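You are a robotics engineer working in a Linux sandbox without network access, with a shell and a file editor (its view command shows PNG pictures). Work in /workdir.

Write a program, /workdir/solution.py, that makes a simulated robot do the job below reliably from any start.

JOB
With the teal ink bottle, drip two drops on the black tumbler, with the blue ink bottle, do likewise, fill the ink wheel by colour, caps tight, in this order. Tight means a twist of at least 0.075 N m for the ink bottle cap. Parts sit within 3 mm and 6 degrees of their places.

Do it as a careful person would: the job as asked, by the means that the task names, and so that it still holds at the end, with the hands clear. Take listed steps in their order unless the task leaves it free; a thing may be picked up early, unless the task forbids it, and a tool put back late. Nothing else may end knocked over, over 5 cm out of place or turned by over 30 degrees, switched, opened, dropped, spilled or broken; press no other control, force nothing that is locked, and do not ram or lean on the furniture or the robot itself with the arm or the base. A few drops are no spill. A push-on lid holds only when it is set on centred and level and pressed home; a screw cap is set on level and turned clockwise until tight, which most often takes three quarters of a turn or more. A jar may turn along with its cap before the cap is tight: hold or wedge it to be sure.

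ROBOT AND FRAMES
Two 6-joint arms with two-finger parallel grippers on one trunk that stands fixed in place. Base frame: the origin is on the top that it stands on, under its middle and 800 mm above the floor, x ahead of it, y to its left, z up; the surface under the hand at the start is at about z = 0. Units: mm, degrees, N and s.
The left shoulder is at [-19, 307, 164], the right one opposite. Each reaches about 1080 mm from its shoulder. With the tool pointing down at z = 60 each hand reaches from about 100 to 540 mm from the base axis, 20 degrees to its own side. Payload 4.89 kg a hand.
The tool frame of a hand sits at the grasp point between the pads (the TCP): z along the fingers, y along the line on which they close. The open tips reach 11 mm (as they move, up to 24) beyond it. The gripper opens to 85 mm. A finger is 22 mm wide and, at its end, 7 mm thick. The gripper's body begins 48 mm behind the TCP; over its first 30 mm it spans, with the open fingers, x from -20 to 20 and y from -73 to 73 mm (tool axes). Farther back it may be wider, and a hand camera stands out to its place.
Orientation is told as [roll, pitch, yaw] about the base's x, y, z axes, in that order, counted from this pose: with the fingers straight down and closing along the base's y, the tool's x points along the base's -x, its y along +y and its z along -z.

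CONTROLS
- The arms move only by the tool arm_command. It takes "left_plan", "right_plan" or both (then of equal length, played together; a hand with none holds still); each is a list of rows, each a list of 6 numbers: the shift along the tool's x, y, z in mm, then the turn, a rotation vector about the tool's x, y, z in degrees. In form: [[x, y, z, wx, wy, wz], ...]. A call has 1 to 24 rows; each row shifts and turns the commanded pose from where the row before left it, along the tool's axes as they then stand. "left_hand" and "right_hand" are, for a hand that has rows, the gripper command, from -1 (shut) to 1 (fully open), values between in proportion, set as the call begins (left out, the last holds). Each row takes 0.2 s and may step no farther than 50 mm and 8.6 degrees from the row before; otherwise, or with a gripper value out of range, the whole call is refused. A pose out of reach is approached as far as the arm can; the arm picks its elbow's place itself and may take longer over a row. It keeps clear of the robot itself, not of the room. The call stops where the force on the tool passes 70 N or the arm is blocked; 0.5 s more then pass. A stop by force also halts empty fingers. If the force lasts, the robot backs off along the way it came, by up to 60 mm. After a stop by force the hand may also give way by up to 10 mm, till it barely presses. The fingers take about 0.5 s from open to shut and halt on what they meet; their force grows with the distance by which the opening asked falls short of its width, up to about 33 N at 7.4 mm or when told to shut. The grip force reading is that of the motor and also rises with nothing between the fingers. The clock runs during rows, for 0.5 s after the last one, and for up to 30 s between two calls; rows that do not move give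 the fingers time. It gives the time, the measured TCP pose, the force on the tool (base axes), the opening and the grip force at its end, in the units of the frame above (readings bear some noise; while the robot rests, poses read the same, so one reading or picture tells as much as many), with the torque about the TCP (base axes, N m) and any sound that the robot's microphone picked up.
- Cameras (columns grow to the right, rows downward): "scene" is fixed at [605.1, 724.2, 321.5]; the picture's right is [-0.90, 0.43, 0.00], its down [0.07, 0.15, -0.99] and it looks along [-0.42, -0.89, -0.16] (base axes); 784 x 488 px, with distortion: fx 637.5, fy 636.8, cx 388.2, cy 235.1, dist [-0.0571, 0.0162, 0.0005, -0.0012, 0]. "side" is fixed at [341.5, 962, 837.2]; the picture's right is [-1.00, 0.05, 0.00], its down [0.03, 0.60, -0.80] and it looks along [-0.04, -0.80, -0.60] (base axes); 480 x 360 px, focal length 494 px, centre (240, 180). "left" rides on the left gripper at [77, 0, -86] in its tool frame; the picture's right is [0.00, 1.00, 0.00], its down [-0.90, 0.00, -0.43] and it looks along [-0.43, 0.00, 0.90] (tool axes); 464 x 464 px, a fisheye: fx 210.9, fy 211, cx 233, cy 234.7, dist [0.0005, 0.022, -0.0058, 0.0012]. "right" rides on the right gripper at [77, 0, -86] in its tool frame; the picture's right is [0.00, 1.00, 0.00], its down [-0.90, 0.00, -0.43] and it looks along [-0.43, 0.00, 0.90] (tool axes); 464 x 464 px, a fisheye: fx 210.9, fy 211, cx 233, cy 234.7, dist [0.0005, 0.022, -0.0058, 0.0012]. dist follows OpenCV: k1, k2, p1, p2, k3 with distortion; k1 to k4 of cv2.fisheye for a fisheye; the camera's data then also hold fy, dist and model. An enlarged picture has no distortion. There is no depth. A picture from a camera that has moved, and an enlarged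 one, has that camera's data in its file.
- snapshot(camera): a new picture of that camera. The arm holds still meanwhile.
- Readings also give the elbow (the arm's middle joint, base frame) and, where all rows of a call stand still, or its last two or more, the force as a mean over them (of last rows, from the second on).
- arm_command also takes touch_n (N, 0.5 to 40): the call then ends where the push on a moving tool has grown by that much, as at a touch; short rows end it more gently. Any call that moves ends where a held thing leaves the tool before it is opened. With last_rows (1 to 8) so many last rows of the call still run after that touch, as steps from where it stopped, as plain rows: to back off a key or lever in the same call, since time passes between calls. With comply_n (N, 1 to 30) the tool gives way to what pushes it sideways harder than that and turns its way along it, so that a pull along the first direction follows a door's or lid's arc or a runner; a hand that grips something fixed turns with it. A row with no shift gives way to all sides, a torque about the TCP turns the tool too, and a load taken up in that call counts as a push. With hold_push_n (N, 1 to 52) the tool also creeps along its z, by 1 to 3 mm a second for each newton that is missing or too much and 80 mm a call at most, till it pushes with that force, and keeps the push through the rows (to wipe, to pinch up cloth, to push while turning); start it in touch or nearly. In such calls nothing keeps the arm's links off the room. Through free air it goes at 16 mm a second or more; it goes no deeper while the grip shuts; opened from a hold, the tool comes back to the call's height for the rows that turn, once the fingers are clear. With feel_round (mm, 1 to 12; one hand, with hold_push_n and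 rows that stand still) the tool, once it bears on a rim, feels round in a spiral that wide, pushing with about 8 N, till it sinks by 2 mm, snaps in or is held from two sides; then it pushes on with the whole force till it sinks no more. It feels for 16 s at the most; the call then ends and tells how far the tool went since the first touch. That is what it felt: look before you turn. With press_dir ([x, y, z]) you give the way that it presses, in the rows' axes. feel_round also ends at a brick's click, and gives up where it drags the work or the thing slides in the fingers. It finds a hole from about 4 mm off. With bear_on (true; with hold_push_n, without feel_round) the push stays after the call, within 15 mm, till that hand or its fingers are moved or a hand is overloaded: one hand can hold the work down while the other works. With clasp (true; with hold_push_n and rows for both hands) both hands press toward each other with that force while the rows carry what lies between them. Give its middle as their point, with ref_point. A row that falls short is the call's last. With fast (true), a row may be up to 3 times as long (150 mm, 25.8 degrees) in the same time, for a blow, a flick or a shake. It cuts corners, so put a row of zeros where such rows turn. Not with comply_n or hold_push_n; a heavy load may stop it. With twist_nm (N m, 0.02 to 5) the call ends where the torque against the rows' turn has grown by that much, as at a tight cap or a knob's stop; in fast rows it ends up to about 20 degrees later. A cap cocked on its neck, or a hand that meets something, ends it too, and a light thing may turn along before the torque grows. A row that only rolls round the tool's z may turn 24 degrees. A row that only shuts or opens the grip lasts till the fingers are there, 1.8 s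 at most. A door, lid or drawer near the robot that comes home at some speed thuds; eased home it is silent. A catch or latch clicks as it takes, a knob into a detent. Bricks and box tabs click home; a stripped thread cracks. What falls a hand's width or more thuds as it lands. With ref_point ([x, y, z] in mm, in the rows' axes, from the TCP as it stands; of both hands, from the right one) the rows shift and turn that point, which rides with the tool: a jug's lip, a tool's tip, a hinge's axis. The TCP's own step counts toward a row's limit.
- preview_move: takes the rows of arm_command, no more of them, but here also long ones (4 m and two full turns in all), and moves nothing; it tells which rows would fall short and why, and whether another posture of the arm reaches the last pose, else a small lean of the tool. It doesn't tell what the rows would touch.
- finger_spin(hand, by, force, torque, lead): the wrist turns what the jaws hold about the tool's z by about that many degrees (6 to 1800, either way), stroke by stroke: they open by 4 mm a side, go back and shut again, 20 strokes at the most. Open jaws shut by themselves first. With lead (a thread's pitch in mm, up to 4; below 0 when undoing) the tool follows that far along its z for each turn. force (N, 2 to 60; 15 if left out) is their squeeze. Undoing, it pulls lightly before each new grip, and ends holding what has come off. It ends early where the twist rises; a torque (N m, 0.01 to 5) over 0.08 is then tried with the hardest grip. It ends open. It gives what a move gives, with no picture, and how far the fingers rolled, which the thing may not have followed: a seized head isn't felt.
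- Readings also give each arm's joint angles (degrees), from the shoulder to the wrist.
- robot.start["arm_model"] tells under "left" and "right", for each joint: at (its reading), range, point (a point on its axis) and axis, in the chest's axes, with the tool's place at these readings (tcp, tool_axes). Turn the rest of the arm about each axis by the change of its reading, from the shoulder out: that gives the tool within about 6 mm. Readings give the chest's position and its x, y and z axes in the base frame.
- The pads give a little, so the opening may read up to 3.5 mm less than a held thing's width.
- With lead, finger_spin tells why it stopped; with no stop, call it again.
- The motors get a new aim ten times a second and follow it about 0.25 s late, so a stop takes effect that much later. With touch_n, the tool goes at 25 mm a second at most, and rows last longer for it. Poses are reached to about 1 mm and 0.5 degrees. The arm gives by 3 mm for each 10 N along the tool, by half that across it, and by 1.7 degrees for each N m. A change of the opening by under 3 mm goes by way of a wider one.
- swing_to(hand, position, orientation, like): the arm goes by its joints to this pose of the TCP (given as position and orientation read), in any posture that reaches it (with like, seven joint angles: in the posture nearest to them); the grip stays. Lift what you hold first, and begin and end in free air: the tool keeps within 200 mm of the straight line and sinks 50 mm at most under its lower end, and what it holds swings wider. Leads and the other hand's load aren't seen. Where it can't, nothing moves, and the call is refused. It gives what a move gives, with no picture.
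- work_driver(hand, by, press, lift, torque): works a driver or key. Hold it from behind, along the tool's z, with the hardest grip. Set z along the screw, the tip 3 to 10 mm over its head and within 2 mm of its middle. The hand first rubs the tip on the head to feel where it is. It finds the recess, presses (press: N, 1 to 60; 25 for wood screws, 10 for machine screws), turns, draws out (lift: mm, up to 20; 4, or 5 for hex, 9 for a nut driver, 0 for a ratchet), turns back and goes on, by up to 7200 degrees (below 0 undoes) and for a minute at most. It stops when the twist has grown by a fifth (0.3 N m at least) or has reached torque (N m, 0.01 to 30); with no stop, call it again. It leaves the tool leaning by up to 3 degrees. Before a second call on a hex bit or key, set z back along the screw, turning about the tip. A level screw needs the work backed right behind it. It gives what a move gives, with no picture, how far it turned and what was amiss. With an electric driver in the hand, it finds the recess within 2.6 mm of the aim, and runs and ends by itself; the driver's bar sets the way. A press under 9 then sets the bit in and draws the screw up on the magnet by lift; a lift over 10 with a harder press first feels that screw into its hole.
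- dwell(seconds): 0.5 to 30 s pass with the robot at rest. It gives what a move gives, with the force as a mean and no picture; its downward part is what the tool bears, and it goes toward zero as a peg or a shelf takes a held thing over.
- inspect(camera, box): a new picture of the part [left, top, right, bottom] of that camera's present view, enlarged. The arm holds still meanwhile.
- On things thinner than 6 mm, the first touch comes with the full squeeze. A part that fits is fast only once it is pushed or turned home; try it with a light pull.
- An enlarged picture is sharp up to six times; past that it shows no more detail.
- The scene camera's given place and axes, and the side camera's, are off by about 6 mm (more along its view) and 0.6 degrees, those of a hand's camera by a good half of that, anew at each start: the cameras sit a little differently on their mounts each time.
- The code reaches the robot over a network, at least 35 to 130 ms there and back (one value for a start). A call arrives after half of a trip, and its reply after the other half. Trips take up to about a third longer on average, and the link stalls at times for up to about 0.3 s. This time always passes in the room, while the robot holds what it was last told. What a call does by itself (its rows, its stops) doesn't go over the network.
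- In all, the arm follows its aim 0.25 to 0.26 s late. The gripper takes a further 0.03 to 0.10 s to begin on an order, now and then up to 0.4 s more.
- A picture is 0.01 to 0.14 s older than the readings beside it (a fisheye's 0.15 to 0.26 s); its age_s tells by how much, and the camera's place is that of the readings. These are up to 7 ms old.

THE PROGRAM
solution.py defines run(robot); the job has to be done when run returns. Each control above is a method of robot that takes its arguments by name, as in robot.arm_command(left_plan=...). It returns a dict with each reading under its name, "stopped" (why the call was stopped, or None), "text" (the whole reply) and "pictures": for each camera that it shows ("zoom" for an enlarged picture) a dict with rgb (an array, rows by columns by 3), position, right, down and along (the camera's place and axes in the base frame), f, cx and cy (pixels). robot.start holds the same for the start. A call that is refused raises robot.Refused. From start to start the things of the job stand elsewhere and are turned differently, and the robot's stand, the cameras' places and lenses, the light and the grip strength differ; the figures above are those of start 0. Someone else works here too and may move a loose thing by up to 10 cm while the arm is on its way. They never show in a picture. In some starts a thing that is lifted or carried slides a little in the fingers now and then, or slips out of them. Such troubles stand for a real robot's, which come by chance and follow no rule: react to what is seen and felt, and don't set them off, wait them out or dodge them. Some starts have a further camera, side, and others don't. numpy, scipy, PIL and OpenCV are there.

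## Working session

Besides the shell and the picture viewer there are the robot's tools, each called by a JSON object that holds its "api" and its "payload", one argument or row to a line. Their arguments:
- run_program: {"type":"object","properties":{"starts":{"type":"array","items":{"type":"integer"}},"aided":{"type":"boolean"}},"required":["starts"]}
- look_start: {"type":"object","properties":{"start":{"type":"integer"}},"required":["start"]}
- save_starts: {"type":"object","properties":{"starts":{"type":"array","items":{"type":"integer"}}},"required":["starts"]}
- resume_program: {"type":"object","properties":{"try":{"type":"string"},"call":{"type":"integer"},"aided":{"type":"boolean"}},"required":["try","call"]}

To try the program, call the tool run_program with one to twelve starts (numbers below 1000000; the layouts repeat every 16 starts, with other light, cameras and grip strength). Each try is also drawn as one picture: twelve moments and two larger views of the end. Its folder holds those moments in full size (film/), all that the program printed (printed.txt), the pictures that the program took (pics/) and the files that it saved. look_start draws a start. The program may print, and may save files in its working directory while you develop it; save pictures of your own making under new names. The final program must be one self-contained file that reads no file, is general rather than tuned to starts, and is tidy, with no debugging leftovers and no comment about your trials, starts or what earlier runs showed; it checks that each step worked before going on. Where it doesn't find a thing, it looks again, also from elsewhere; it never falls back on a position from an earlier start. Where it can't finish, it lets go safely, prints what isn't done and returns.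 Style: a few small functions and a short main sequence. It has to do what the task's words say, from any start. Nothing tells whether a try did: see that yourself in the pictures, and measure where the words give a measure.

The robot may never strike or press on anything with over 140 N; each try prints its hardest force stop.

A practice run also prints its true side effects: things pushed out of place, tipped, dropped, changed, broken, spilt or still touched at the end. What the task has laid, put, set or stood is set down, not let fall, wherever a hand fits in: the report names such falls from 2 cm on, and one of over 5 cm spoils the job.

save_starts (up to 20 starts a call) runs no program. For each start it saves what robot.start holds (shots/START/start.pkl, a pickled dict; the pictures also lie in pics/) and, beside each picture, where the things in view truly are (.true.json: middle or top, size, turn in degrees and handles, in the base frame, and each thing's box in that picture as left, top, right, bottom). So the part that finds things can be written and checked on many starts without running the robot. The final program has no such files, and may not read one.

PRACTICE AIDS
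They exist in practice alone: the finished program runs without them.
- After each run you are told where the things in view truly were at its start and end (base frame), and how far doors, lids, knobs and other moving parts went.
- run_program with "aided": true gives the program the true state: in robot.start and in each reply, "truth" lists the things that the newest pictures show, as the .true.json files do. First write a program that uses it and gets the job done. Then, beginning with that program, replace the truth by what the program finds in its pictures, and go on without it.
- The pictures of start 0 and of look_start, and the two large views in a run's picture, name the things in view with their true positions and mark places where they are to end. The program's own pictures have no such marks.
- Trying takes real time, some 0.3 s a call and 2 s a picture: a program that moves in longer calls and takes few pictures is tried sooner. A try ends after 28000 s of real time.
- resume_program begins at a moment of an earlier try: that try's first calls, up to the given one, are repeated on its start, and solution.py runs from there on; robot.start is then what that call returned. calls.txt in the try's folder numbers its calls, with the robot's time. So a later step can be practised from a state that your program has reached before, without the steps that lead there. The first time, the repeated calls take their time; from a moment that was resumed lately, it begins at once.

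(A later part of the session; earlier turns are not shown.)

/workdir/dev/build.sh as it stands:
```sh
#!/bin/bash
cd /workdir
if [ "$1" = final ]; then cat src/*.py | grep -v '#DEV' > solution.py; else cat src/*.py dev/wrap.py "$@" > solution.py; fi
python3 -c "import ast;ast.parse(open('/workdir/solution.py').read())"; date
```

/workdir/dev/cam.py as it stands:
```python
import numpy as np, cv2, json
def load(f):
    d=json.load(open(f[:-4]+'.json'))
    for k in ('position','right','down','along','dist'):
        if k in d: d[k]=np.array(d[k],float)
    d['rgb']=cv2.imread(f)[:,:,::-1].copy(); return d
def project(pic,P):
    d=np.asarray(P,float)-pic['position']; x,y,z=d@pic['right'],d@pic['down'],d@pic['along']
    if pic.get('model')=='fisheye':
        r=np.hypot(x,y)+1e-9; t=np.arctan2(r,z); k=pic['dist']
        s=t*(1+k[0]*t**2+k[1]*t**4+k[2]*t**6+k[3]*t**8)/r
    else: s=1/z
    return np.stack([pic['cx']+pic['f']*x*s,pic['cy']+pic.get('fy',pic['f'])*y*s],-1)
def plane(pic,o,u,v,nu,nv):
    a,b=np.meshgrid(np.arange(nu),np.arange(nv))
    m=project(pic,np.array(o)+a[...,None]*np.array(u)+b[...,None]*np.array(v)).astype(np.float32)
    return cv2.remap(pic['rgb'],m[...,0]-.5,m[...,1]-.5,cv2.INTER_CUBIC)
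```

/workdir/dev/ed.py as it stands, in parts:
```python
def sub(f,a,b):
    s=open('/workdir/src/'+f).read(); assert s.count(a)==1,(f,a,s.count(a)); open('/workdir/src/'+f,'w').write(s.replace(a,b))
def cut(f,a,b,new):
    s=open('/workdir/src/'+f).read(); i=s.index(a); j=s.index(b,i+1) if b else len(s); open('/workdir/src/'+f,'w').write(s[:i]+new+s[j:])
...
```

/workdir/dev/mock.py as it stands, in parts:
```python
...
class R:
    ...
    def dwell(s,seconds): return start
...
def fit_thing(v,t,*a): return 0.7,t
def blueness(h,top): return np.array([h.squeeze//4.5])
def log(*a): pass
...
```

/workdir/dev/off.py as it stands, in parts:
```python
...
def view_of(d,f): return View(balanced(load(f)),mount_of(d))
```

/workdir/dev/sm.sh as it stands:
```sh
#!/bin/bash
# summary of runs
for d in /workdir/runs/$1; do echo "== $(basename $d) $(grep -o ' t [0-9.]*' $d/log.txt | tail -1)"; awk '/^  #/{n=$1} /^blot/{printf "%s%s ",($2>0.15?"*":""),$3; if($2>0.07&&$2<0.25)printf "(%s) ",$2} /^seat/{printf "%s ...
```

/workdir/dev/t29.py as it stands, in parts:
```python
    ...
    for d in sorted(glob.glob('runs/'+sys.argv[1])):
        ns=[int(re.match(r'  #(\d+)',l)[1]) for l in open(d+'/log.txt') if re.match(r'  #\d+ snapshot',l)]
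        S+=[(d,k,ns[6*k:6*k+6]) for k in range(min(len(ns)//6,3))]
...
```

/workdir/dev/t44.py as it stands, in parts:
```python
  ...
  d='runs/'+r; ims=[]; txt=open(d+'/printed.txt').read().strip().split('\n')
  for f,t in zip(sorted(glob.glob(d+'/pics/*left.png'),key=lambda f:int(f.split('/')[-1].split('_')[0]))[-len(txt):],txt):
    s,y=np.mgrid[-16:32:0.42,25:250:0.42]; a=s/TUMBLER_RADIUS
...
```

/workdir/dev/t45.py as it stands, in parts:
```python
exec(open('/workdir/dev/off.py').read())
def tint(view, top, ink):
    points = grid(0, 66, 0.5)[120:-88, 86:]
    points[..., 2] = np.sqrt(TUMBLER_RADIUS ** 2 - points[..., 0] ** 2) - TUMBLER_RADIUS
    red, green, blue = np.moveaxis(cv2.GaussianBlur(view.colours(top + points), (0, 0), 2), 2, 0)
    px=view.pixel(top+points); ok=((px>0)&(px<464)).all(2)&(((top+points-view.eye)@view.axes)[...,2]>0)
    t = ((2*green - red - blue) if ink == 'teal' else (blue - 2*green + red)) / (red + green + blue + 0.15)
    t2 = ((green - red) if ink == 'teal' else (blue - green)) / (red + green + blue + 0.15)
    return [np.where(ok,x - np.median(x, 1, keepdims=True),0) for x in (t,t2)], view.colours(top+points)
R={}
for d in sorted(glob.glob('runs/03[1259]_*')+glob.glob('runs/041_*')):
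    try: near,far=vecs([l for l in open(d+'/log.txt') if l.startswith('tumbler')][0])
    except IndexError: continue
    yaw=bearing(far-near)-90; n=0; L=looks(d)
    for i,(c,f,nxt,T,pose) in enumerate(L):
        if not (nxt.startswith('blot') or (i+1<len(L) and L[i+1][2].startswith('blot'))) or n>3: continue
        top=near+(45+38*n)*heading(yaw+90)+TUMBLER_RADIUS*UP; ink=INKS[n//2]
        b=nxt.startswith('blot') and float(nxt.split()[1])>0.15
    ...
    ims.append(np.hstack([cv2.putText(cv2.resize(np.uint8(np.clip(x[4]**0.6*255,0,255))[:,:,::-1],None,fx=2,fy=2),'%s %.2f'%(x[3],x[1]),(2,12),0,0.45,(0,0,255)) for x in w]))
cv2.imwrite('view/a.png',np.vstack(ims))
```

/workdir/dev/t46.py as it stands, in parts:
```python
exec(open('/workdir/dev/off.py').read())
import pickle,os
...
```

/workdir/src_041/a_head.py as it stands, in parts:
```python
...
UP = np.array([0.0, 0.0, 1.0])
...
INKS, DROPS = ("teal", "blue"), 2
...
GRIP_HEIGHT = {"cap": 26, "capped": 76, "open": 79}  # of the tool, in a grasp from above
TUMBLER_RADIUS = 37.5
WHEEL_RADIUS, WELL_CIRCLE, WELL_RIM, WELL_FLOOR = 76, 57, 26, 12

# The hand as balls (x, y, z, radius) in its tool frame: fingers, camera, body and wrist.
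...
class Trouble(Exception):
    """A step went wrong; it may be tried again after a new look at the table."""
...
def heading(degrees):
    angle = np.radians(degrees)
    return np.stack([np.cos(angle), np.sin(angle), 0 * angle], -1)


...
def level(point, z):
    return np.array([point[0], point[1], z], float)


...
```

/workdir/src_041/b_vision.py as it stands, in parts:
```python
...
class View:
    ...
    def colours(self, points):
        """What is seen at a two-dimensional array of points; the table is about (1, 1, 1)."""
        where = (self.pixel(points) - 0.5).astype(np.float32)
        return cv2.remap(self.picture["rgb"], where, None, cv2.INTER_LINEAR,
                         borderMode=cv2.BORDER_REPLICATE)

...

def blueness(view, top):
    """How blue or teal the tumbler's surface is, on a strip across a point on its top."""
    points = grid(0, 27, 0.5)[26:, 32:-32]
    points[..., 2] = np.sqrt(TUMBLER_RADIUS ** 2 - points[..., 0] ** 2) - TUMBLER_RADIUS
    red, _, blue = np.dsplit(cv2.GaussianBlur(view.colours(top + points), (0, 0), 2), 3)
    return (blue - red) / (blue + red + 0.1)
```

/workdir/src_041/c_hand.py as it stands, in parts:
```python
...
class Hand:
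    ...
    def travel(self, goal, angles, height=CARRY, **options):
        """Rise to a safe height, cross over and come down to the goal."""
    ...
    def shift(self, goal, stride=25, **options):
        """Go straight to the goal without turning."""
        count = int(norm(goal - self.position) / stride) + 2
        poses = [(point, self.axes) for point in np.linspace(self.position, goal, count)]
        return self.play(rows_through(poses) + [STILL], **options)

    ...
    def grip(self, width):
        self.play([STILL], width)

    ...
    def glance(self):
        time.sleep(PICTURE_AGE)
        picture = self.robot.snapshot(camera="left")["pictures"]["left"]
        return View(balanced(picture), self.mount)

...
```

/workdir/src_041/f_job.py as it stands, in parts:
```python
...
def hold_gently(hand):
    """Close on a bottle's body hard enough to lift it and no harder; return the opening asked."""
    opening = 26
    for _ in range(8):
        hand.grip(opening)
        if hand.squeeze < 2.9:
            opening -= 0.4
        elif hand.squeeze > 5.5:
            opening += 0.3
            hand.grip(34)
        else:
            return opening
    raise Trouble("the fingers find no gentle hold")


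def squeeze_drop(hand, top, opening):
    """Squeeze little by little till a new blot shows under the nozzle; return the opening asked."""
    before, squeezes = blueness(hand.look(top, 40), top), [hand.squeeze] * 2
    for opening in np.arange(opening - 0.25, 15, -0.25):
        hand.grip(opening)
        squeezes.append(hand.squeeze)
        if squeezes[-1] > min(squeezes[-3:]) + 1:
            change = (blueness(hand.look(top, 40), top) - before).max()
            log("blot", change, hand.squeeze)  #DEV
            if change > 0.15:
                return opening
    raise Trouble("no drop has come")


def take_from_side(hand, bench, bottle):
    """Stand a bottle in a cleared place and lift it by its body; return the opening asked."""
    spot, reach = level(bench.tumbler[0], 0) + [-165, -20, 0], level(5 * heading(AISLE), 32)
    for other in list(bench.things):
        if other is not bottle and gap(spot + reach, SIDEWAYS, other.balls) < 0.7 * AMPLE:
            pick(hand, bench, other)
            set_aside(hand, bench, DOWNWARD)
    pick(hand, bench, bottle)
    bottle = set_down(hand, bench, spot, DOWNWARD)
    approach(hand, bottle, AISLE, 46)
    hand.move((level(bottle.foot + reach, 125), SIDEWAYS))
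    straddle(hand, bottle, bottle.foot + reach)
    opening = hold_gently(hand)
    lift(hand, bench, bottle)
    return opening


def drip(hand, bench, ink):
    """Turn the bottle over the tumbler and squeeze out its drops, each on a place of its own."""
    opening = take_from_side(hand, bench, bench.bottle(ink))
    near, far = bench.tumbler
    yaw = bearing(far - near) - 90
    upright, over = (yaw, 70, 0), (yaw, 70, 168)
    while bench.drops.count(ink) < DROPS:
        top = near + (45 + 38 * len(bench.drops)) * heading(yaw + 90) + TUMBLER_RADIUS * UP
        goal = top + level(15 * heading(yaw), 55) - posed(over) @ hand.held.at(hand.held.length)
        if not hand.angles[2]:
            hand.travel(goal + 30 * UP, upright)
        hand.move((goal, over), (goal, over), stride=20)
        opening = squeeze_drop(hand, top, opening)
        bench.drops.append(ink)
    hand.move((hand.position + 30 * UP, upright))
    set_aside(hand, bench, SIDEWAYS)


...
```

```bash
cd /workdir && cat > dev/e29.py <<'EOF'
exec(open('/workdir/dev/ed.py').read())
sub(A,"TUMBLER_RADIUS = 37.5\n","TUMBLER_RADIUS = 37.5\nGLIDE = 42  # the nozzle goes so far during a squeeze, so that two drops cannot land as one\n")
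cut(B,"def blueness",None,'''def tint(view, top, ink):
    """How much the tumbler shows the ink, on the strip under a glide that ends above top."""
    x, y = np.mgrid[-10:27:0.5, -GLIDE - 12:14:0.5]
    points = top + np.dstack([x, y, np.sqrt(TUMBLER_RADIUS ** 2 - x ** 2) - TUMBLER_RADIUS])
    red, green, blue = np.moveaxis(cv2.GaussianBlur(view.colours(points), (0, 0), 2), 2, 0)
    lacking = red if ink == "teal" else green
    return (blue - lacking) / (blue + lacking + 0.1)


def new_blots(before, after):
    """The number of drops that have landed between two tints, by how far the new ink extends."""
    fresh = (after - ndimage.maximum_filter(before, 5)).max(0) > 0.15
    columns = np.flatnonzero(ndimage.binary_opening(fresh, iterations=3))
    log("blot", (after - ndimage.maximum_filter(before, 5)).max(), "".join("#" if f else "." for f in fresh[::2]))  #DEV
    return 1 + int(np.ptp(columns) > 38) if len(columns) else 0
''')
cut(F,"def squeeze_drop","def take_from_side",'''def squeeze_drops(hand, ink, top, opening):
    """Squeeze little by little till ink shows; return the number of drops and the opening asked."""
    end, before = hand.position, tint(hand.glance(), top, ink)
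    for opening in np.arange(opening - 0.3, 15, -0.3):
        hand.shift(end - GLIDE * heading(hand.angles[0] + 90))
        hand.shift(end, stride=GLIDE / 2.5, width=opening)
        count = new_blots(before, tint(hand.glance(), top, ink))
        log("drops", count, hand.squeeze)  #DEV
        if count:
            return count, opening
    raise Trouble("no drop has come")


''')
sub(F,'''        top = near + (45 + 38 * len(bench.drops)) * heading(yaw + 90) + TUMBLER_RADIUS * UP
        goal = top + level(15 * heading(yaw), 55)''','''        place = DROPS * bench.drops.count(ink) + INKS.index(ink)
        top = near + (68 + GLIDE * place) * heading(yaw + 90) + TUMBLER_RADIUS * UP
        goal = top + level(17 * heading(yaw), 55)''')
sub(F,'''        opening = squeeze_drop(hand, top, opening)
        bench.drops.append(ink)
''','''        count, opening = squeeze_drops(hand, ink, top, opening)
        bench.drops += [ink] * count
''')
sub(F,'''    for _ in range(8):
        hand.grip(opening)
''','''    for _ in range(8):
        with suppress(Trouble):  # fingers that bounce are reported as losing their hold
            hand.grip(opening)
''')
EOF
python3 dev/e29.py && sed -i 's/DROPS \* bench.drops.count(ink)/len(INKS) * bench.drops.count(ink)/' src/f_job.py && python3 - <<'EOF'
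s=open('/workdir/dev/mock.py').read()
s=s.replace("def blueness(h,top): return np.array([h.squeeze//4.5])","Hand.glance=lambda s:s\ndef tint(h,top,ink): return h.squeeze//4.5\ndef new_blots(a,b): return int(b-a)")
open('/workdir/dev/mock.py','w').write(s)
s=open('/workdir/dev/sm.sh').read()
a=s.index('/^blot/'); b=s.index('/^seat/')
s=s[:a]+'/^drops/{printf "%s%s ",($2==1?"*":$2==2?"**":""),$3} /^blot/{if($2>0.08&&$2<0.25)printf "(%s)",$2} '+s[b:]
open('/workdir/dev/sm.sh','w').write(s)
EOF
python3 dev/mock.py; tail -c 300 src/b_vision.py; grep -n "TROUBLE\|^tumbler\|^blot" runs/041_start83/log.txt runs/041_start65/log.txt | head -50; sed -n 1,3p runs/041_start83/calls.txt
```

```text
Done.
624.7999999999997 298
Trouble: force
Done.
646.9999999999997 309
Trouble: force
Trouble: force
Trouble: force
Trouble: force
Not done: seating the red bottle, tightening the red cap, tightening the orange cap, tightening the yellow cap, tightening the green cap, tightening the teal cap, tightening the blue cap, tightening the purple cap, tightening the pink cap, tightening the white cap
374.60000000000036 182
Trouble: force
Trouble: force
Trouble: force
Trouble: force
Not done: seating the red bottle, seating the pink bottle, seating the white bottle, tightening the red cap, tightening the orange cap, tightening the yellow cap, tightening the green cap, tightening the teal cap, tightening the blue cap, tightening the purple cap, tightening the pink cap, tightening the white cap
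337.4000000000002 174
Trouble: force
Trouble: force
Trouble: force
Trouble: force
Not done: seating the red bottle, seating the white bottle, tightening the red cap, tightening the orange cap, tightening the yellow cap, tightening the green cap, tightening the teal cap, tightening the blue cap, tightening the purple cap, tightening the pink cap, tightening the white cap
316.8000000000002 160
Trouble: force
Trouble: force
Trouble: force
Trouble: force
Not done: dripping the blue ink, seating the red bottle, seating the orange bottle, seating the yellow bottle, seating the green bottle, seating the teal bottle, seating the blue bottle, seating the purple bottle, seating the pink bottle, seating the white bottle, tightening the red cap, tightening the orange cap, tightening the yellow cap, tightening the green cap, tightening the teal cap, tightening the blue cap, tightening the purple cap, tightening the pink cap, tightening the white cap
203.20000000000002 101
maximum_filter(before, 5)).max(0) > 0.15
    columns = np.flatnonzero(ndimage.binary_opening(fresh, iterations=3))
    log("blot", (after - ndimage.maximum_filter(before, 5)).max(), "".join("#" if f else "." for f in fresh[::2]))  #DEV
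    return 1 + int(np.ptp(columns) > 38) if len(columns) else 0
runs/041_start83/log.txt:28:tumbler [347.31  19.33  96.  ] [348.58 255.33  96.  ]
runs/041_start83/log.txt:131:TROUBLE stopped in row 1 (left hand): the held thing left the tool; the commanded pose is now the measured one
runs/041_start83/log.txt:226:blot 0.63 9.3
runs/041_start83/log.txt:234:blot 0.03 12.6
runs/041_start83/log.txt:237:blot 0.04 12.6
runs/041_start83/log.txt:240:blot 0.43 17.3
runs/041_start83/log.txt:276:blot 0.02 7.5
runs/041_start83/log.txt:279:blot 0.02 8.0
runs/041_start83/log.txt:284:blot 0.61 12.2
runs/041_start83/log.txt:290:blot 0.55 16.9
runs/041_start65/log.txt:28:tumbler [346.78  20.62  96.  ] [348.79 256.57  96.  ]
runs/041_start65/log.txt:138:blot 0.03 6.9
runs/041_start65/log.txt:141:blot 0.02 7.4
runs/041_start65/log.txt:146:blot 0.68 11.1
runs/041_start65/log.txt:154:blot 0.67 15.8
runs/041_start65/log.txt:196:blot 0.66 7.8
runs/041_start65/log.txt:204:blot 0.03 11.1
runs/041_start65/log.txt:207:blot 0.04 11.5
runs/041_start65/log.txt:212:blot 0.58 16.7
1 1.8 s arm_command
2 2.9 s dwell
3 8.3 s arm_command
```

```bash
cd /workdir && cat > dev/x6.py <<'EOF'
def work(hand, bench):
    for ink in INKS:
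        if bench.drops.count(ink) < DROPS:
            drip(hand, bench, ink)
    hand.travel(np.array([350 + 77, 135, 260.]), (0, 0, 0), 260)
    for _ in range(6):
        hand.glance(); log('film'); hand.robot.dwell(seconds=3.5)
    print(bench.drops)
EOF
dev/build.sh dev/x6.py
```

```text
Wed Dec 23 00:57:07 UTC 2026
```

{"api": "run_program", "payload": {
  "starts": [83,65,61,76,92,71],
  "aided": true
}}

```text
start 83: the program ran to its end; ended at 295 s after 174 calls; force stops 0; side effects: none; picture: runs/049_start83/film.png
truly, at the start (base frame, mm): teal ink bottle middle [211.0, -201.0, 43.0], turned -71.0 degrees; black tumbler middle [350.0, 135.0, 96.0], turned 0.0 degrees; blue ink bottle middle [229.0, -267.0, 43.0], turned 103.0 degrees; red ink bottle middle [285.0, -148.0, 43.0], turned -112.0 degrees; orange ink bottle middle [380.0, -323.0, 43.0], turned -82.0 degrees; yellow ink bottle middle [302.0, -270.0, 43.0], turned -87.0 degrees; green ink bottle middle [256.0, -327.0, 43.0], turned -86.0 degrees; purple ink bottle middle [201.0, -318.0, 43.0], turned -85.0 degrees; pink ink bottle middle [186.0, -387.0, 43.0], turned -52.0 degrees; white ink bottle middle [183.0, -105.0, 43.0], turned -110.0 degrees; ink bottle cap middle [162.0, -175.0, 17.0], turned -90.0 degrees; ink bottle cap middle [162.0, -243.0, 17.0], turned -93.0 degrees; white tumbler middle [675.0, -439.0, 285.0], turned -90.0 degrees; pink foam arm middle [675.0, -435.0, 175.0], turned -90.0 degrees; alcohol spray bottle trigger middle [649.0, -550.0, 180.0], turned to -0.0 degrees (shut 0.0, open 20.0); green foam arm middle [675.0, -326.0, 175.0], turned -90.0 degrees
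truly, at the end (base frame, mm): teal ink bottle middle [130.0, 13.0, 43.0], turned -157.0 degrees; black tumbler middle [350.0, 134.0, 96.0], turned -180.0 degrees; blue ink bottle middle [169.0, 4.0, 43.0], turned 102.0 degrees; red ink bottle middle [285.0, -148.0, 43.0], turned -112.0 degrees; orange ink bottle middle [380.0, -323.0, 43.0], turned -82.0 degrees; yellow ink bottle middle [302.0, -270.0, 43.0], turned -87.0 degrees; green ink bottle middle [256.0, -327.0, 43.0], turned -86.0 degrees; purple ink bottle middle [201.0, -318.0, 43.0], turned -85.0 degrees; pink ink bottle middle [186.0, -387.0, 43.0], turned -52.0 degrees; white ink bottle middle [183.0, -105.0, 43.0], turned -110.0 degrees; ink bottle cap middle [162.0, -175.0, 17.0], turned -90.0 degrees; ink bottle cap middle [162.0, -243.0, 17.0], turned -93.0 degrees; turner arm middle [350.0, 245.0, 96.0], turned -180.0 degrees; parchment sheet middle [365.0, 89.0, 1.0], its own corners [[202.0, 272.0, 0.0], [224.0, -112.0, 5.0], [529.0, -94.0, 5.0], [506.0, 290.0, 0.0]], 100% lying open; dotting tool middle [607.0, 272.0, 73.0], turned -89.0 degrees; stir stick middle [555.0, 117.0, 1.0], turned -92.0 degrees
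truly, parts that move: alcohol spray bottle trigger turns from 0 (shut) to 20 (open) degrees: -0 at the start, -0 to -0 on the way, -0 at the end; drive socket turns from 0 (shut) to 360 (open) degrees: 633.1 at the start, 633.1 to 3941.2 on the way, 3941.2 at the end
['teal', 'teal', 'blue', 'blue']
Not done: seating the red bottle, seating the orange bottle, seating the yellow bottle, seating the green bottle, seating the teal bottle, seating the blue bottle, seating the purple bottle, seating the pink bottle, seating the white bottle, tightening the red cap, tightening the orange cap, tightening the yellow cap, tightening the green cap, tightening the teal cap, tightening the blue cap, tightening the purple cap, tightening the pink cap, tightening the white cap

start 65: the program ran to its end; ended at 284 s after 177 calls; force stops 0; side effects: none; picture: runs/049_start65/film.png
truly, at the start (base frame, mm): teal ink bottle middle [226.0, -184.0, 43.0], turned -64.0 degrees; black tumbler middle [350.0, 135.0, 96.0], turned 0.0 degrees; blue ink bottle middle [212.0, -242.0, 43.0], turned -76.0 degrees; red ink bottle middle [305.0, -138.0, 43.0], turned 169.0 degrees; orange ink bottle middle [290.0, -211.0, 43.0], turned -80.0 degrees; yellow ink bottle middle [347.0, -312.0, 43.0], turned -107.0 degrees; green ink bottle middle [419.0, -337.0, 43.0], turned -70.0 degrees; purple ink bottle middle [237.0, -315.0, 43.0], turned -82.0 degrees; pink ink bottle middle [163.0, -322.0, 43.0], turned -93.0 degrees; white ink bottle middle [192.0, -119.0, 43.0], turned -79.0 degrees; ink bottle cap middle [174.0, -164.0, 17.0], turned -83.0 degrees; ink bottle cap middle [166.0, -212.0, 17.0], turned -96.0 degrees; lid middle [535.0, -180.0, 83.0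], turned -65.0 degrees; dial middle [550.0, -120.0, 48.0], turned to 0.0 degrees (shut 0.0, open 355.0); ink bottle cap middle [347.0, -312.0, 73.0], turned -107.0 degrees; ink bottle cap middle [299.0, -397.0, 73.0], turned -106.0 degrees
truly, at the end (base frame, mm): teal ink bottle middle [127.0, 15.0, 43.0], turned -154.0 degrees; black tumbler middle [350.0, 134.0, 96.0], turned 0.0 degrees; blue ink bottle middle [168.0, 6.0, 43.0], turned -77.0 degrees; red ink bottle middle [305.0, -138.0, 43.0], turned 169.0 degrees; orange ink bottle middle [290.0, -211.0, 43.0], turned -80.0 degrees; yellow ink bottle middle [347.0, -312.0, 43.0], turned -107.0 degrees; green ink bottle middle [419.0, -337.0, 43.0], turned -70.0 degrees; purple ink bottle middle [237.0, -315.0, 43.0], turned -82.0 degrees; pink ink bottle middle [163.0, -322.0, 43.0], turned -93.0 degrees; white ink bottle middle [192.0, -119.0, 43.0], turned -79.0 degrees; ink bottle cap middle [174.0, -164.0, 17.0], turned -83.0 degrees; ink bottle cap middle [166.0, -212.0, 17.0], turned -96.0 degrees; turner arm middle [350.0, 245.0, 96.0], turned 0.0 degrees; parchment sheet middle [365.0, 89.0, 1.0], its own corners [[202.0, 272.0, 0.0], [224.0, -112.0, 5.0], [529.0, -94.0, 5.0], [506.0, 290.0, 0.0]], 100% lying open; dotting tool middle [607.0, 272.0, 73.0], turned -89.0 degrees; stir stick middle [555.0, 117.0, 1.0], turned -92.0 degrees
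truly, parts that move: dial turns from 0 (shut) to 355 (open) degrees: 0 at the start, 0 to 0 on the way, 0 at the end; drive socket turns from 0 (shut) to 360 (open) degrees: 2362.1 at the start, 2362.1 to 3782.3 on the way, 3782.3 at the end
['teal', 'teal', 'blue', 'blue']
Not done: seating the red bottle, seating the orange bottle, seating the yellow bottle, seating the green bottle, seating the teal bottle, seating the blue bottle, seating the purple bottle, seating the pink bottle, seating the white bottle, tightening the red cap, tightening the orange cap, tightening the yellow cap, tightening the green cap, tightening the teal cap, tightening the blue cap, tightening the purple cap, tightening the pink cap, tightening the white cap

start 61: the program ran to its end; ended at 305 s after 182 calls; force stops 0; side effects: none; picture: runs/049_start61/film.png
truly, at the start (base frame, mm): teal ink bottle middle [208.0, -203.0, 43.0], turned -69.0 degrees; black tumbler middle [350.0, 135.0, 96.0], turned 0.0 degrees; blue ink bottle middle [245.0, -273.0, 43.0], turned 71.0 degrees; red ink bottle middle [285.0, -165.0, 43.0], turned 113.0 degrees; orange ink bottle middle [264.0, -219.0, 43.0], turned -79.0 degrees; yellow ink bottle middle [294.0, -274.0, 43.0], turned -92.0 degrees; green ink bottle middle [422.0, -329.0, 43.0], turned 163.0 degrees; purple ink bottle middle [217.0, -331.0, 43.0], turned -67.0 degrees; pink ink bottle middle [176.0, -394.0, 43.0], turned 95.0 degrees; white ink bottle middle [194.0, -87.0, 43.0], turned -57.0 degrees; ink bottle cap middle [158.0, -179.0, 17.0], turned -87.0 degrees; ink bottle cap middle [162.0, -233.0, 17.0], turned -90.0 degrees; lid middle [535.0, -180.0, 83.0], turned -65.0 degrees; dial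 middle [550.0, -120.0, 48.0], turned to 0.0 degrees (shut 0.0, open 355.0); ink bottle cap middle [299.0, -397.0, 73.0], turned -106.0 degrees; kitchen timer middle [550.0, -120.0, 17.0], turned -90.0 degrees
truly, at the end (base frame, mm): teal ink bottle middle [128.0, 12.0, 43.0], turned -68.0 degrees; black tumbler middle [350.0, 134.0, 96.0], turned 0.0 degrees; blue ink bottle middle [167.0, 3.0, 43.0], turned 90.0 degrees; red ink bottle middle [285.0, -165.0, 43.0], turned 113.0 degrees; orange ink bottle middle [264.0, -219.0, 43.0], turned -79.0 degrees; yellow ink bottle middle [294.0, -274.0, 43.0], turned -92.0 degrees; green ink bottle middle [422.0, -329.0, 43.0], turned 163.0 degrees; purple ink bottle middle [217.0, -331.0, 43.0], turned -67.0 degrees; pink ink bottle middle [176.0, -394.0, 43.0], turned 95.0 degrees; white ink bottle middle [127.0, 73.0, 43.0], turned -146.0 degrees; ink bottle cap middle [158.0, -179.0, 17.0], turned -87.0 degrees; ink bottle cap middle [162.0, -233.0, 17.0], turned -90.0 degrees; turner arm middle [350.0, 245.0, 96.0], turned 0.0 degrees; parchment sheet middle [365.0, 89.0, 1.0], its own corners [[202.0, 272.0, 0.0], [224.0, -112.0, 5.0], [529.0, -94.0, 5.0], [506.0, 290.0, 0.0]], 100% lying open; dotting tool middle [607.0, 272.0, 73.0], turned -89.0 degrees; stir stick middle [555.0, 117.0, 1.0], turned -92.0 degrees
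truly, parts that move: dial turns from 0 (shut) to 355 (open) degrees: 0 at the start, 0 to 0 on the way, 0 at the end; drive socket turns from 0 (shut) to 360 (open) degrees: 369.1 at the start, 369.1 to 4128.8 on the way, 4128.8 at the end
['teal', 'teal', 'blue', 'blue']
Not done: seating the red bottle, seating the orange bottle, seating the yellow bottle, seating the green bottle, seating the teal bottle, seating the blue bottle, seating the purple bottle, seating the pink bottle, seating the white bottle, tightening the red cap, tightening the orange cap, tightening the yellow cap, tightening the green cap, tightening the teal cap, tightening the blue cap, tightening the purple cap, tightening the pink cap, tightening the white cap

start 76: the program ran to its end; ended at 296 s after 184 calls; force stops 0; side effects: none; picture: runs/049_start76/film.png
truly, at the start (base frame, mm): teal ink bottle middle [215.0, -200.0, 43.0], turned -72.0 degrees; black tumbler middle [350.0, 135.0, 96.0], turned 0.0 degrees; blue ink bottle middle [206.0, -254.0, 43.0], turned -70.0 degrees; red ink bottle middle [297.0, -142.0, 43.0], turned -142.0 degrees; orange ink bottle middle [274.0, -198.0, 43.0], turned -85.0 degrees; yellow ink bottle middle [345.0, -324.0, 43.0], turned -14.0 degrees; green ink bottle middle [290.0, -264.0, 43.0], turned -96.0 degrees; purple ink bottle middle [207.0, -316.0, 43.0], turned -89.0 degrees; pink ink bottle middle [238.0, -409.0, 13.0], turned -93.0 degrees; white ink bottle middle [232.0, -142.0, 43.0], turned -84.0 degrees; ink bottle cap middle [167.0, -173.0, 17.0], turned -91.0 degrees; ink bottle cap middle [157.0, -229.0, 17.0], turned -90.0 degrees; white tumbler middle [675.0, -439.0, 285.0], turned -90.0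 degrees; pink foam arm middle [675.0, -435.0, 175.0], turned -90.0 degrees; lid middle [535.0, -180.0, 83.0], turned -65.0 degrees; alcohol spray bottle trigger middle [649.0, -550.0, 180.0], turned to -0.0 degrees (shut 0.0, open 20.0)
truly, at the end (base frame, mm): teal ink bottle middle [127.0, 13.0, 43.0], turned -162.0 degrees; black tumbler middle [350.0, 134.0, 96.0], turned -180.0 degrees; blue ink bottle middle [165.0, 2.0, 43.0], turned -65.0 degrees; red ink bottle middle [297.0, -142.0, 43.0], turned -142.0 degrees; orange ink bottle middle [274.0, -198.0, 43.0], turned -85.0 degrees; yellow ink bottle middle [345.0, -324.0, 43.0], turned -14.0 degrees; green ink bottle middle [290.0, -264.0, 43.0], turned -96.0 degrees; purple ink bottle middle [207.0, -316.0, 43.0], turned -89.0 degrees; pink ink bottle middle [238.0, -409.0, 13.0], turned -93.0 degrees; white ink bottle middle [232.0, -142.0, 43.0], turned -84.0 degrees; ink bottle cap middle [167.0, -173.0, 17.0], turned -91.0 degrees; ink bottle cap middle [157.0, -229.0, 17.0], turned -90.0 degrees; turner arm middle [350.0, 245.0, 96.0], turned 180.0 degrees; parchment sheet middle [365.0, 89.0, 1.0], its own corners [[202.0, 272.0, 0.0], [224.0, -112.0, 5.0], [529.0, -94.0, 5.0], [506.0, 290.0, 0.0]], 100% lying open; dotting tool middle [607.0, 272.0, 73.0], turned -89.0 degrees; stir stick middle [555.0, 117.0, 1.0], turned -92.0 degrees
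truly, parts that move: alcohol spray bottle trigger turns from 0 (shut) to 20 (open) degrees: -0 at the start, -0 to -0 on the way, -0 at the end; drive socket turns from 0 (shut) to 360 (open) degrees: 359.5 at the start, 359.5 to 3989.5 on the way, 3989.5 at the end; dial turns from 0 (shut) to 355 (open) degrees: 0 at the start, 0 to 0 on the way, 0 at the end; turner switch turns from -12 (shut) to 12 (open) degrees: 12 at the start, 12 to 12 on the way, 12 at the end
['teal', 'teal', 'teal', 'blue', 'blue']
Not done: seating the red bottle, seating the orange bottle, seating the yellow bottle, seating the green bottle, seating the teal bottle, seating the blue bottle, seating the purple bottle, seating the pink bottle, seating the white bottle, tightening the red cap, tightening the orange cap, tightening the yellow cap, tightening the green cap, tightening the teal cap, tightening the blue cap, tightening the purple cap, tightening the pink cap, tightening the white cap

start 92: the program ran to its end; ended at 375 s after 246 calls; force stops 0; side effects: none; picture: runs/049_start92/film.png
truly, at the start (base frame, mm): teal ink bottle middle [215.0, -200.0, 43.0], turned -72.0 degrees; black tumbler middle [350.0, 135.0, 96.0], turned 0.0 degrees; blue ink bottle middle [206.0, -254.0, 43.0], turned -70.0 degrees; red ink bottle middle [297.0, -142.0, 43.0], turned -142.0 degrees; orange ink bottle middle [274.0, -198.0, 43.0], turned -85.0 degrees; yellow ink bottle middle [345.0, -324.0, 43.0], turned -14.0 degrees; green ink bottle middle [290.0, -264.0, 43.0], turned -96.0 degrees; purple ink bottle middle [207.0, -316.0, 43.0], turned -89.0 degrees; pink ink bottle middle [238.0, -409.0, 13.0], turned -93.0 degrees; white ink bottle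 middle [232.0, -142.0, 43.0], turned -84.0 degrees; ink bottle cap middle [167.0, -173.0, 17.0], turned -91.0 degrees; ink bottle cap middle [157.0, -229.0, 17.0], turned -90.0 degrees; heat gun switch middle [368.0, -563.0, 49.0], slid to 0.0 (shut 0.0, open 16.0); white tumbler middle [675.0, -439.0, 285.0], turned -90.0 degrees; pink foam arm middle [675.0, -435.0, 175.0], turned -90.0 degrees; heat gun middle [396.0, -520.0, 28.0], turned 60.0 degrees
truly, at the end (base frame, mm): teal ink bottle middle [126.0, 15.0, 43.0], turned -162.0 degrees; black tumbler middle [350.0, 134.0, 96.0], turned 178.0 degrees; blue ink bottle middle [166.0, 5.0, 43.0], turned -69.0 degrees; red ink bottle middle [297.0, -142.0, 43.0], turned -142.0 degrees; orange ink bottle middle [274.0, -198.0, 43.0], turned -85.0 degrees; yellow ink bottle middle [345.0, -324.0, 43.0], turned -14.0 degrees; green ink bottle middle [290.0, -264.0, 43.0], turned -96.0 degrees; purple ink bottle middle [207.0, -316.0, 43.0], turned -89.0 degrees; pink ink bottle middle [238.0, -409.0, 13.0], turned -93.0 degrees; white ink bottle middle [232.0, -142.0, 43.0], turned -84.0 degrees; ink bottle cap middle [167.0, -173.0, 17.0], turned -91.0 degrees; ink bottle cap middle [157.0, -229.0, 17.0], turned -90.0 degrees; turner arm middle [350.0, 245.0, 96.0], turned 178.0 degrees; parchment sheet middle [365.0, 89.0, 1.0], its own corners [[202.0, 272.0, 0.0], [224.0, -112.0, 5.0], [529.0, -94.0, 5.0], [506.0, 290.0, 0.0]], 100% lying open; dotting tool middle [607.0, 272.0, 73.0], turned -89.0 degrees; stir stick middle [555.0, 117.0, 1.0], turned -92.0 degrees
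truly, parts that move: heat gun switch slides from 0 (shut) to 16 (open) mm: 0 at the start, 0 to 0 on the way, 0 at the end; drive socket turns from 0 (shut) to 360 (open) degrees: 379 at the start, 379 to 5139.1 on the way, 5139.1 at the end; turner switch turns from -12 (shut) to 12 (open) degrees: 12 at the start, 12 to 12 on the way, 12 at the end
['teal', 'teal', 'blue', 'blue']
Not done: seating the red bottle, seating the orange bottle, seating the yellow bottle, seating the green bottle, seating the teal bottle, seating the blue bottle, seating the purple bottle, seating the pink bottle, seating the white bottle, tightening the red cap, tightening the orange cap, tightening the yellow cap, tightening the green cap, tightening the teal cap, tightening the blue cap, tightening the purple cap, tightening the pink cap, tightening the white cap

start 71: the program ran to its end; ended at 298 s after 182 calls; force stops 0; side effects: none; picture: runs/049_start71/film.png
truly, at the start (base frame, mm): teal ink bottle middle [211.0, -204.0, 43.0], turned -68.0 degrees; black tumbler middle [350.0, 135.0, 96.0], turned 0.0 degrees; blue ink bottle middle [207.0, -263.0, 43.0], turned -64.0 degrees; red ink bottle middle [291.0, -146.0, 43.0], turned 134.0 degrees; orange ink bottle middle [400.0, -348.0, 43.0], turned -63.0 degrees; yellow ink bottle middle [264.0, -220.0, 43.0], turned -86.0 degrees; green ink bottle middle [325.0, -329.0, 43.0], turned -64.0 degrees; purple ink bottle middle [152.0, -339.0, 43.0], turned -71.0 degrees; pink ink bottle middle [189.0, -410.0, 43.0], turned -124.0 degrees; white ink bottle middle [193.0, -124.0, 43.0], turned -85.0 degrees; ink bottle cap middle [161.0, -180.0, 17.0], turned -87.0 degrees; ink bottle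 cap middle [156.0, -244.0, 17.0], turned -83.0 degrees; lid middle [535.0, -180.0, 83.0], turned -65.0 degrees; dial middle [550.0, -120.0, 48.0], turned to 0.0 degrees (shut 0.0, open 355.0); ink bottle cap middle [264.0, -220.0, 73.0], turned -86.0 degrees; ink bottle cap middle [325.0, -329.0, 73.0], turned -64.0 degrees
truly, at the end (base frame, mm): teal ink bottle middle [128.0, 18.0, 43.0], turned -139.0 degrees; black tumbler middle [350.0, 134.0, 96.0], turned 180.0 degrees; blue ink bottle middle [166.0, 7.0, 43.0], turned -64.0 degrees; red ink bottle middle [291.0, -146.0, 43.0], turned 134.0 degrees; orange ink bottle middle [400.0, -348.0, 43.0], turned -63.0 degrees; yellow ink bottle middle [264.0, -220.0, 43.0], turned -86.0 degrees; green ink bottle middle [325.0, -329.0, 43.0], turned -64.0 degrees; purple ink bottle middle [152.0, -339.0, 43.0], turned -71.0 degrees; pink ink bottle middle [189.0, -410.0, 43.0], turned -124.0 degrees; white ink bottle middle [193.0, -124.0, 43.0], turned -85.0 degrees; ink bottle cap middle [161.0, -180.0, 17.0], turned -87.0 degrees; ink bottle cap middle [156.0, -244.0, 17.0], turned -83.0 degrees; turner arm middle [350.0, 245.0, 96.0], turned 180.0 degrees; parchment sheet middle [365.0, 89.0, 1.0], its own corners [[202.0, 272.0, 0.0], [224.0, -112.0, 5.0], [529.0, -94.0, 5.0], [506.0, 290.0, 0.0]], 100% lying open; dotting tool middle [607.0, 272.0, 73.0], turned -89.0 degrees; stir stick middle [555.0, 117.0, 1.0], turned -92.0 degrees
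truly, parts that move: dial turns from 0 (shut) to 355 (open) degrees: 0 at the start, 0 to 0 on the way, 0 at the end; drive socket turns from 0 (shut) to 360 (open) degrees: 593.9 at the start, 593.9 to 3968.2 on the way, 3968.2 at the end; turner switch turns from -12 (shut) to 12 (open) degrees: 12 at the start, 12 to 12 on the way, 12 at the end
['teal', 'teal', 'blue', 'blue']
Not done: seating the red bottle, seating the orange bottle, seating the yellow bottle, seating the green bottle, seating the teal bottle, seating the blue bottle, seating the purple bottle, seating the pink bottle, seating the white bottle, tightening the red cap, tightening the orange cap, tightening the yellow cap, tightening the green cap, tightening the teal cap, tightening the blue cap, tightening the purple cap, tightening the pink cap, tightening the white cap
```

```bash
cd /workdir; dev/sm.sh '049_*'; for d in runs/049_*; do echo $d; grep "^blot.*#" $d/log.txt; done
cat > dev/t47.py <<'EOF'
exec(open('/workdir/dev/off.py').read())
# strips of the drip pictures with new ink, and the unrolled tumbler from the final film
cols=[]
for d in sorted(sum([glob.glob('runs/'+a) for a in sys.argv[1:]],[])):
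  files=sorted([f for f in glob.glob(d+'/pics/*left.png') if '/000_' not in f],key=lambda f:int(f.split('/')[-1].split('_')[0]))
  L=open(d+'/log.txt').read().split('\n'); snaps=[(L[i+1],L[i+2]) for i,l in enumerate(L) if re.match(r'  #\d+ snapshot',l)]
  ims=[]
  for f,(t,t2) in zip(files,snaps):
    if t.startswith('blot') and '###' in t: s0,s1=-16,32
    elif t.startswith('film'): s0,s1=-20,20
    else: continue
    s,y=np.mgrid[s0:s1:0.5,25:250:0.5]; a=s/TUMBLER_RADIUS
    P=np.dstack([350+TUMBLER_RADIUS*np.sin(a),y,96+TUMBLER_RADIUS*np.cos(a)])
    im=np.uint8(np.clip(view_of(d,f).colours(P)**0.6*255,0,255))[:,:,::-1].copy()
    if t.startswith('blot'): cv2.putText(im,d[9:]+' '+t2,(2,12),0,0.45,(0,0,255)); im[-2:]=255
    ims.append(im)
  cols.append(np.vstack(ims))
h=max(map(len,cols)); cols=[np.pad(c,((0,h-len(c)),(0,4),(0,0))) for c in cols]
cols+=[cols[0]*0]*(-len(cols)%3)
cv2.imwrite('view/a.png',np.vstack([np.hstack(cols[i:i+3]) for i in range(0,len(cols),3)]))
EOF
python3 dev/t47.py '049_*'; ls runs/049_start76/pics | head -30
```

```text
== 049_start61  t 305.0
3.3 *8.3 7.6 8.1 7.9 *11.8 4.2 7.3 7.4 7.3 6.8 *11.8 12.1 (0.11)12.3 12.2 *16.7 
== 049_start65  t 283.9
3.2 7.4 6.4 6.9 7.3 *11.4 (0.09)11.2 *16.1 4.7 6.0 5.2 *11.3 11.4 11.2 11.8 *15.9 
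== 049_start71  t 297.5
4.2 6.6 7.3 6.6 6.4 *11.3 11.6 *15.2 3.2 6.5 6.0 6.5 7.3 *11.1 10.8 *15.4 
== 049_start76  t 296.4
5.3 7.8 8.1 *12.2 12.2 11.1 11.4 **19.6 5.0 *10.9 11.3 11.5 10.9 *16.0 
== 049_start83  t 294.6
5.6 *11.0 11.2 11.6 11.5 *16.7 5.5 7.4 8.0 *11.5 12.6 11.8 (0.1)12.0 *17.1 
== 049_start92  t 375.2
2.7 3.0 2.8 5.1 5.1 5.9 5.9 *8.2 8.0 9.8 9.5 9.9 9.7 11.8 11.4 11.2 12.0 *15.9 3.1 2.9 2.8 5.0 5.5 5.5 5.5 *7.5 7.9 9.4 10.0 9.3 9.3 11.8 11.6 11.8 11.3 11.3 11.2 *15.8 
runs/049_start61
blot 0.41 .........#############..............................................
blot 0.44 ......................###########...................................
blot 0.26 ........###########.................................................
blot 0.34 ......#############.................................................
runs/049_start65
blot 0.43 .......#############................................................
blot 0.52 ...........................#############............................
blot 0.35 ....................############....................................
blot 0.41 ..........##############............................................
runs/049_start71
blot 0.38 ..........############..............................................
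blot 0.71 ....................................############....................
blot 0.29 ............###########.............................................
blot 0.35 .........#############..............................................
runs/049_start76
blot 0.41 ........#############...............................................
blot 0.51 ....#############....############...................................
blot 0.29 ...................############.....................................
blot 0.39 ..........############..............................................
runs/049_start83
blot 0.4 ....................############....................................
blot 0.5 .........##############.............................................
blot 0.28 ........############................................................
blot 0.34 .......#############................................................
runs/049_start92
blot 0.37 ...........................############.............................
blot 0.49 .........#############..............................................
blot 0.31 ...............................###########..........................
blot 0.35 ..........#############.............................................
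000_left.json
000_left.png
000_right.json
000_right.png
000_scene.json
000_scene.png
000_side.json
000_side.png
008_left.json
008_left.png
010_left.json
010_left.png
013_left.json
013_left.png
017_left.json
017_left.png
019_left.json
019_left.png
022_left.json
022_left.png
024_zoom.json
024_zoom.png
027_zoom.json
027_zoom.png
030_zoom.json
030_zoom.png
032_zoom.json
032_zoom.png
035_zoom.json
035_zoom.png
```

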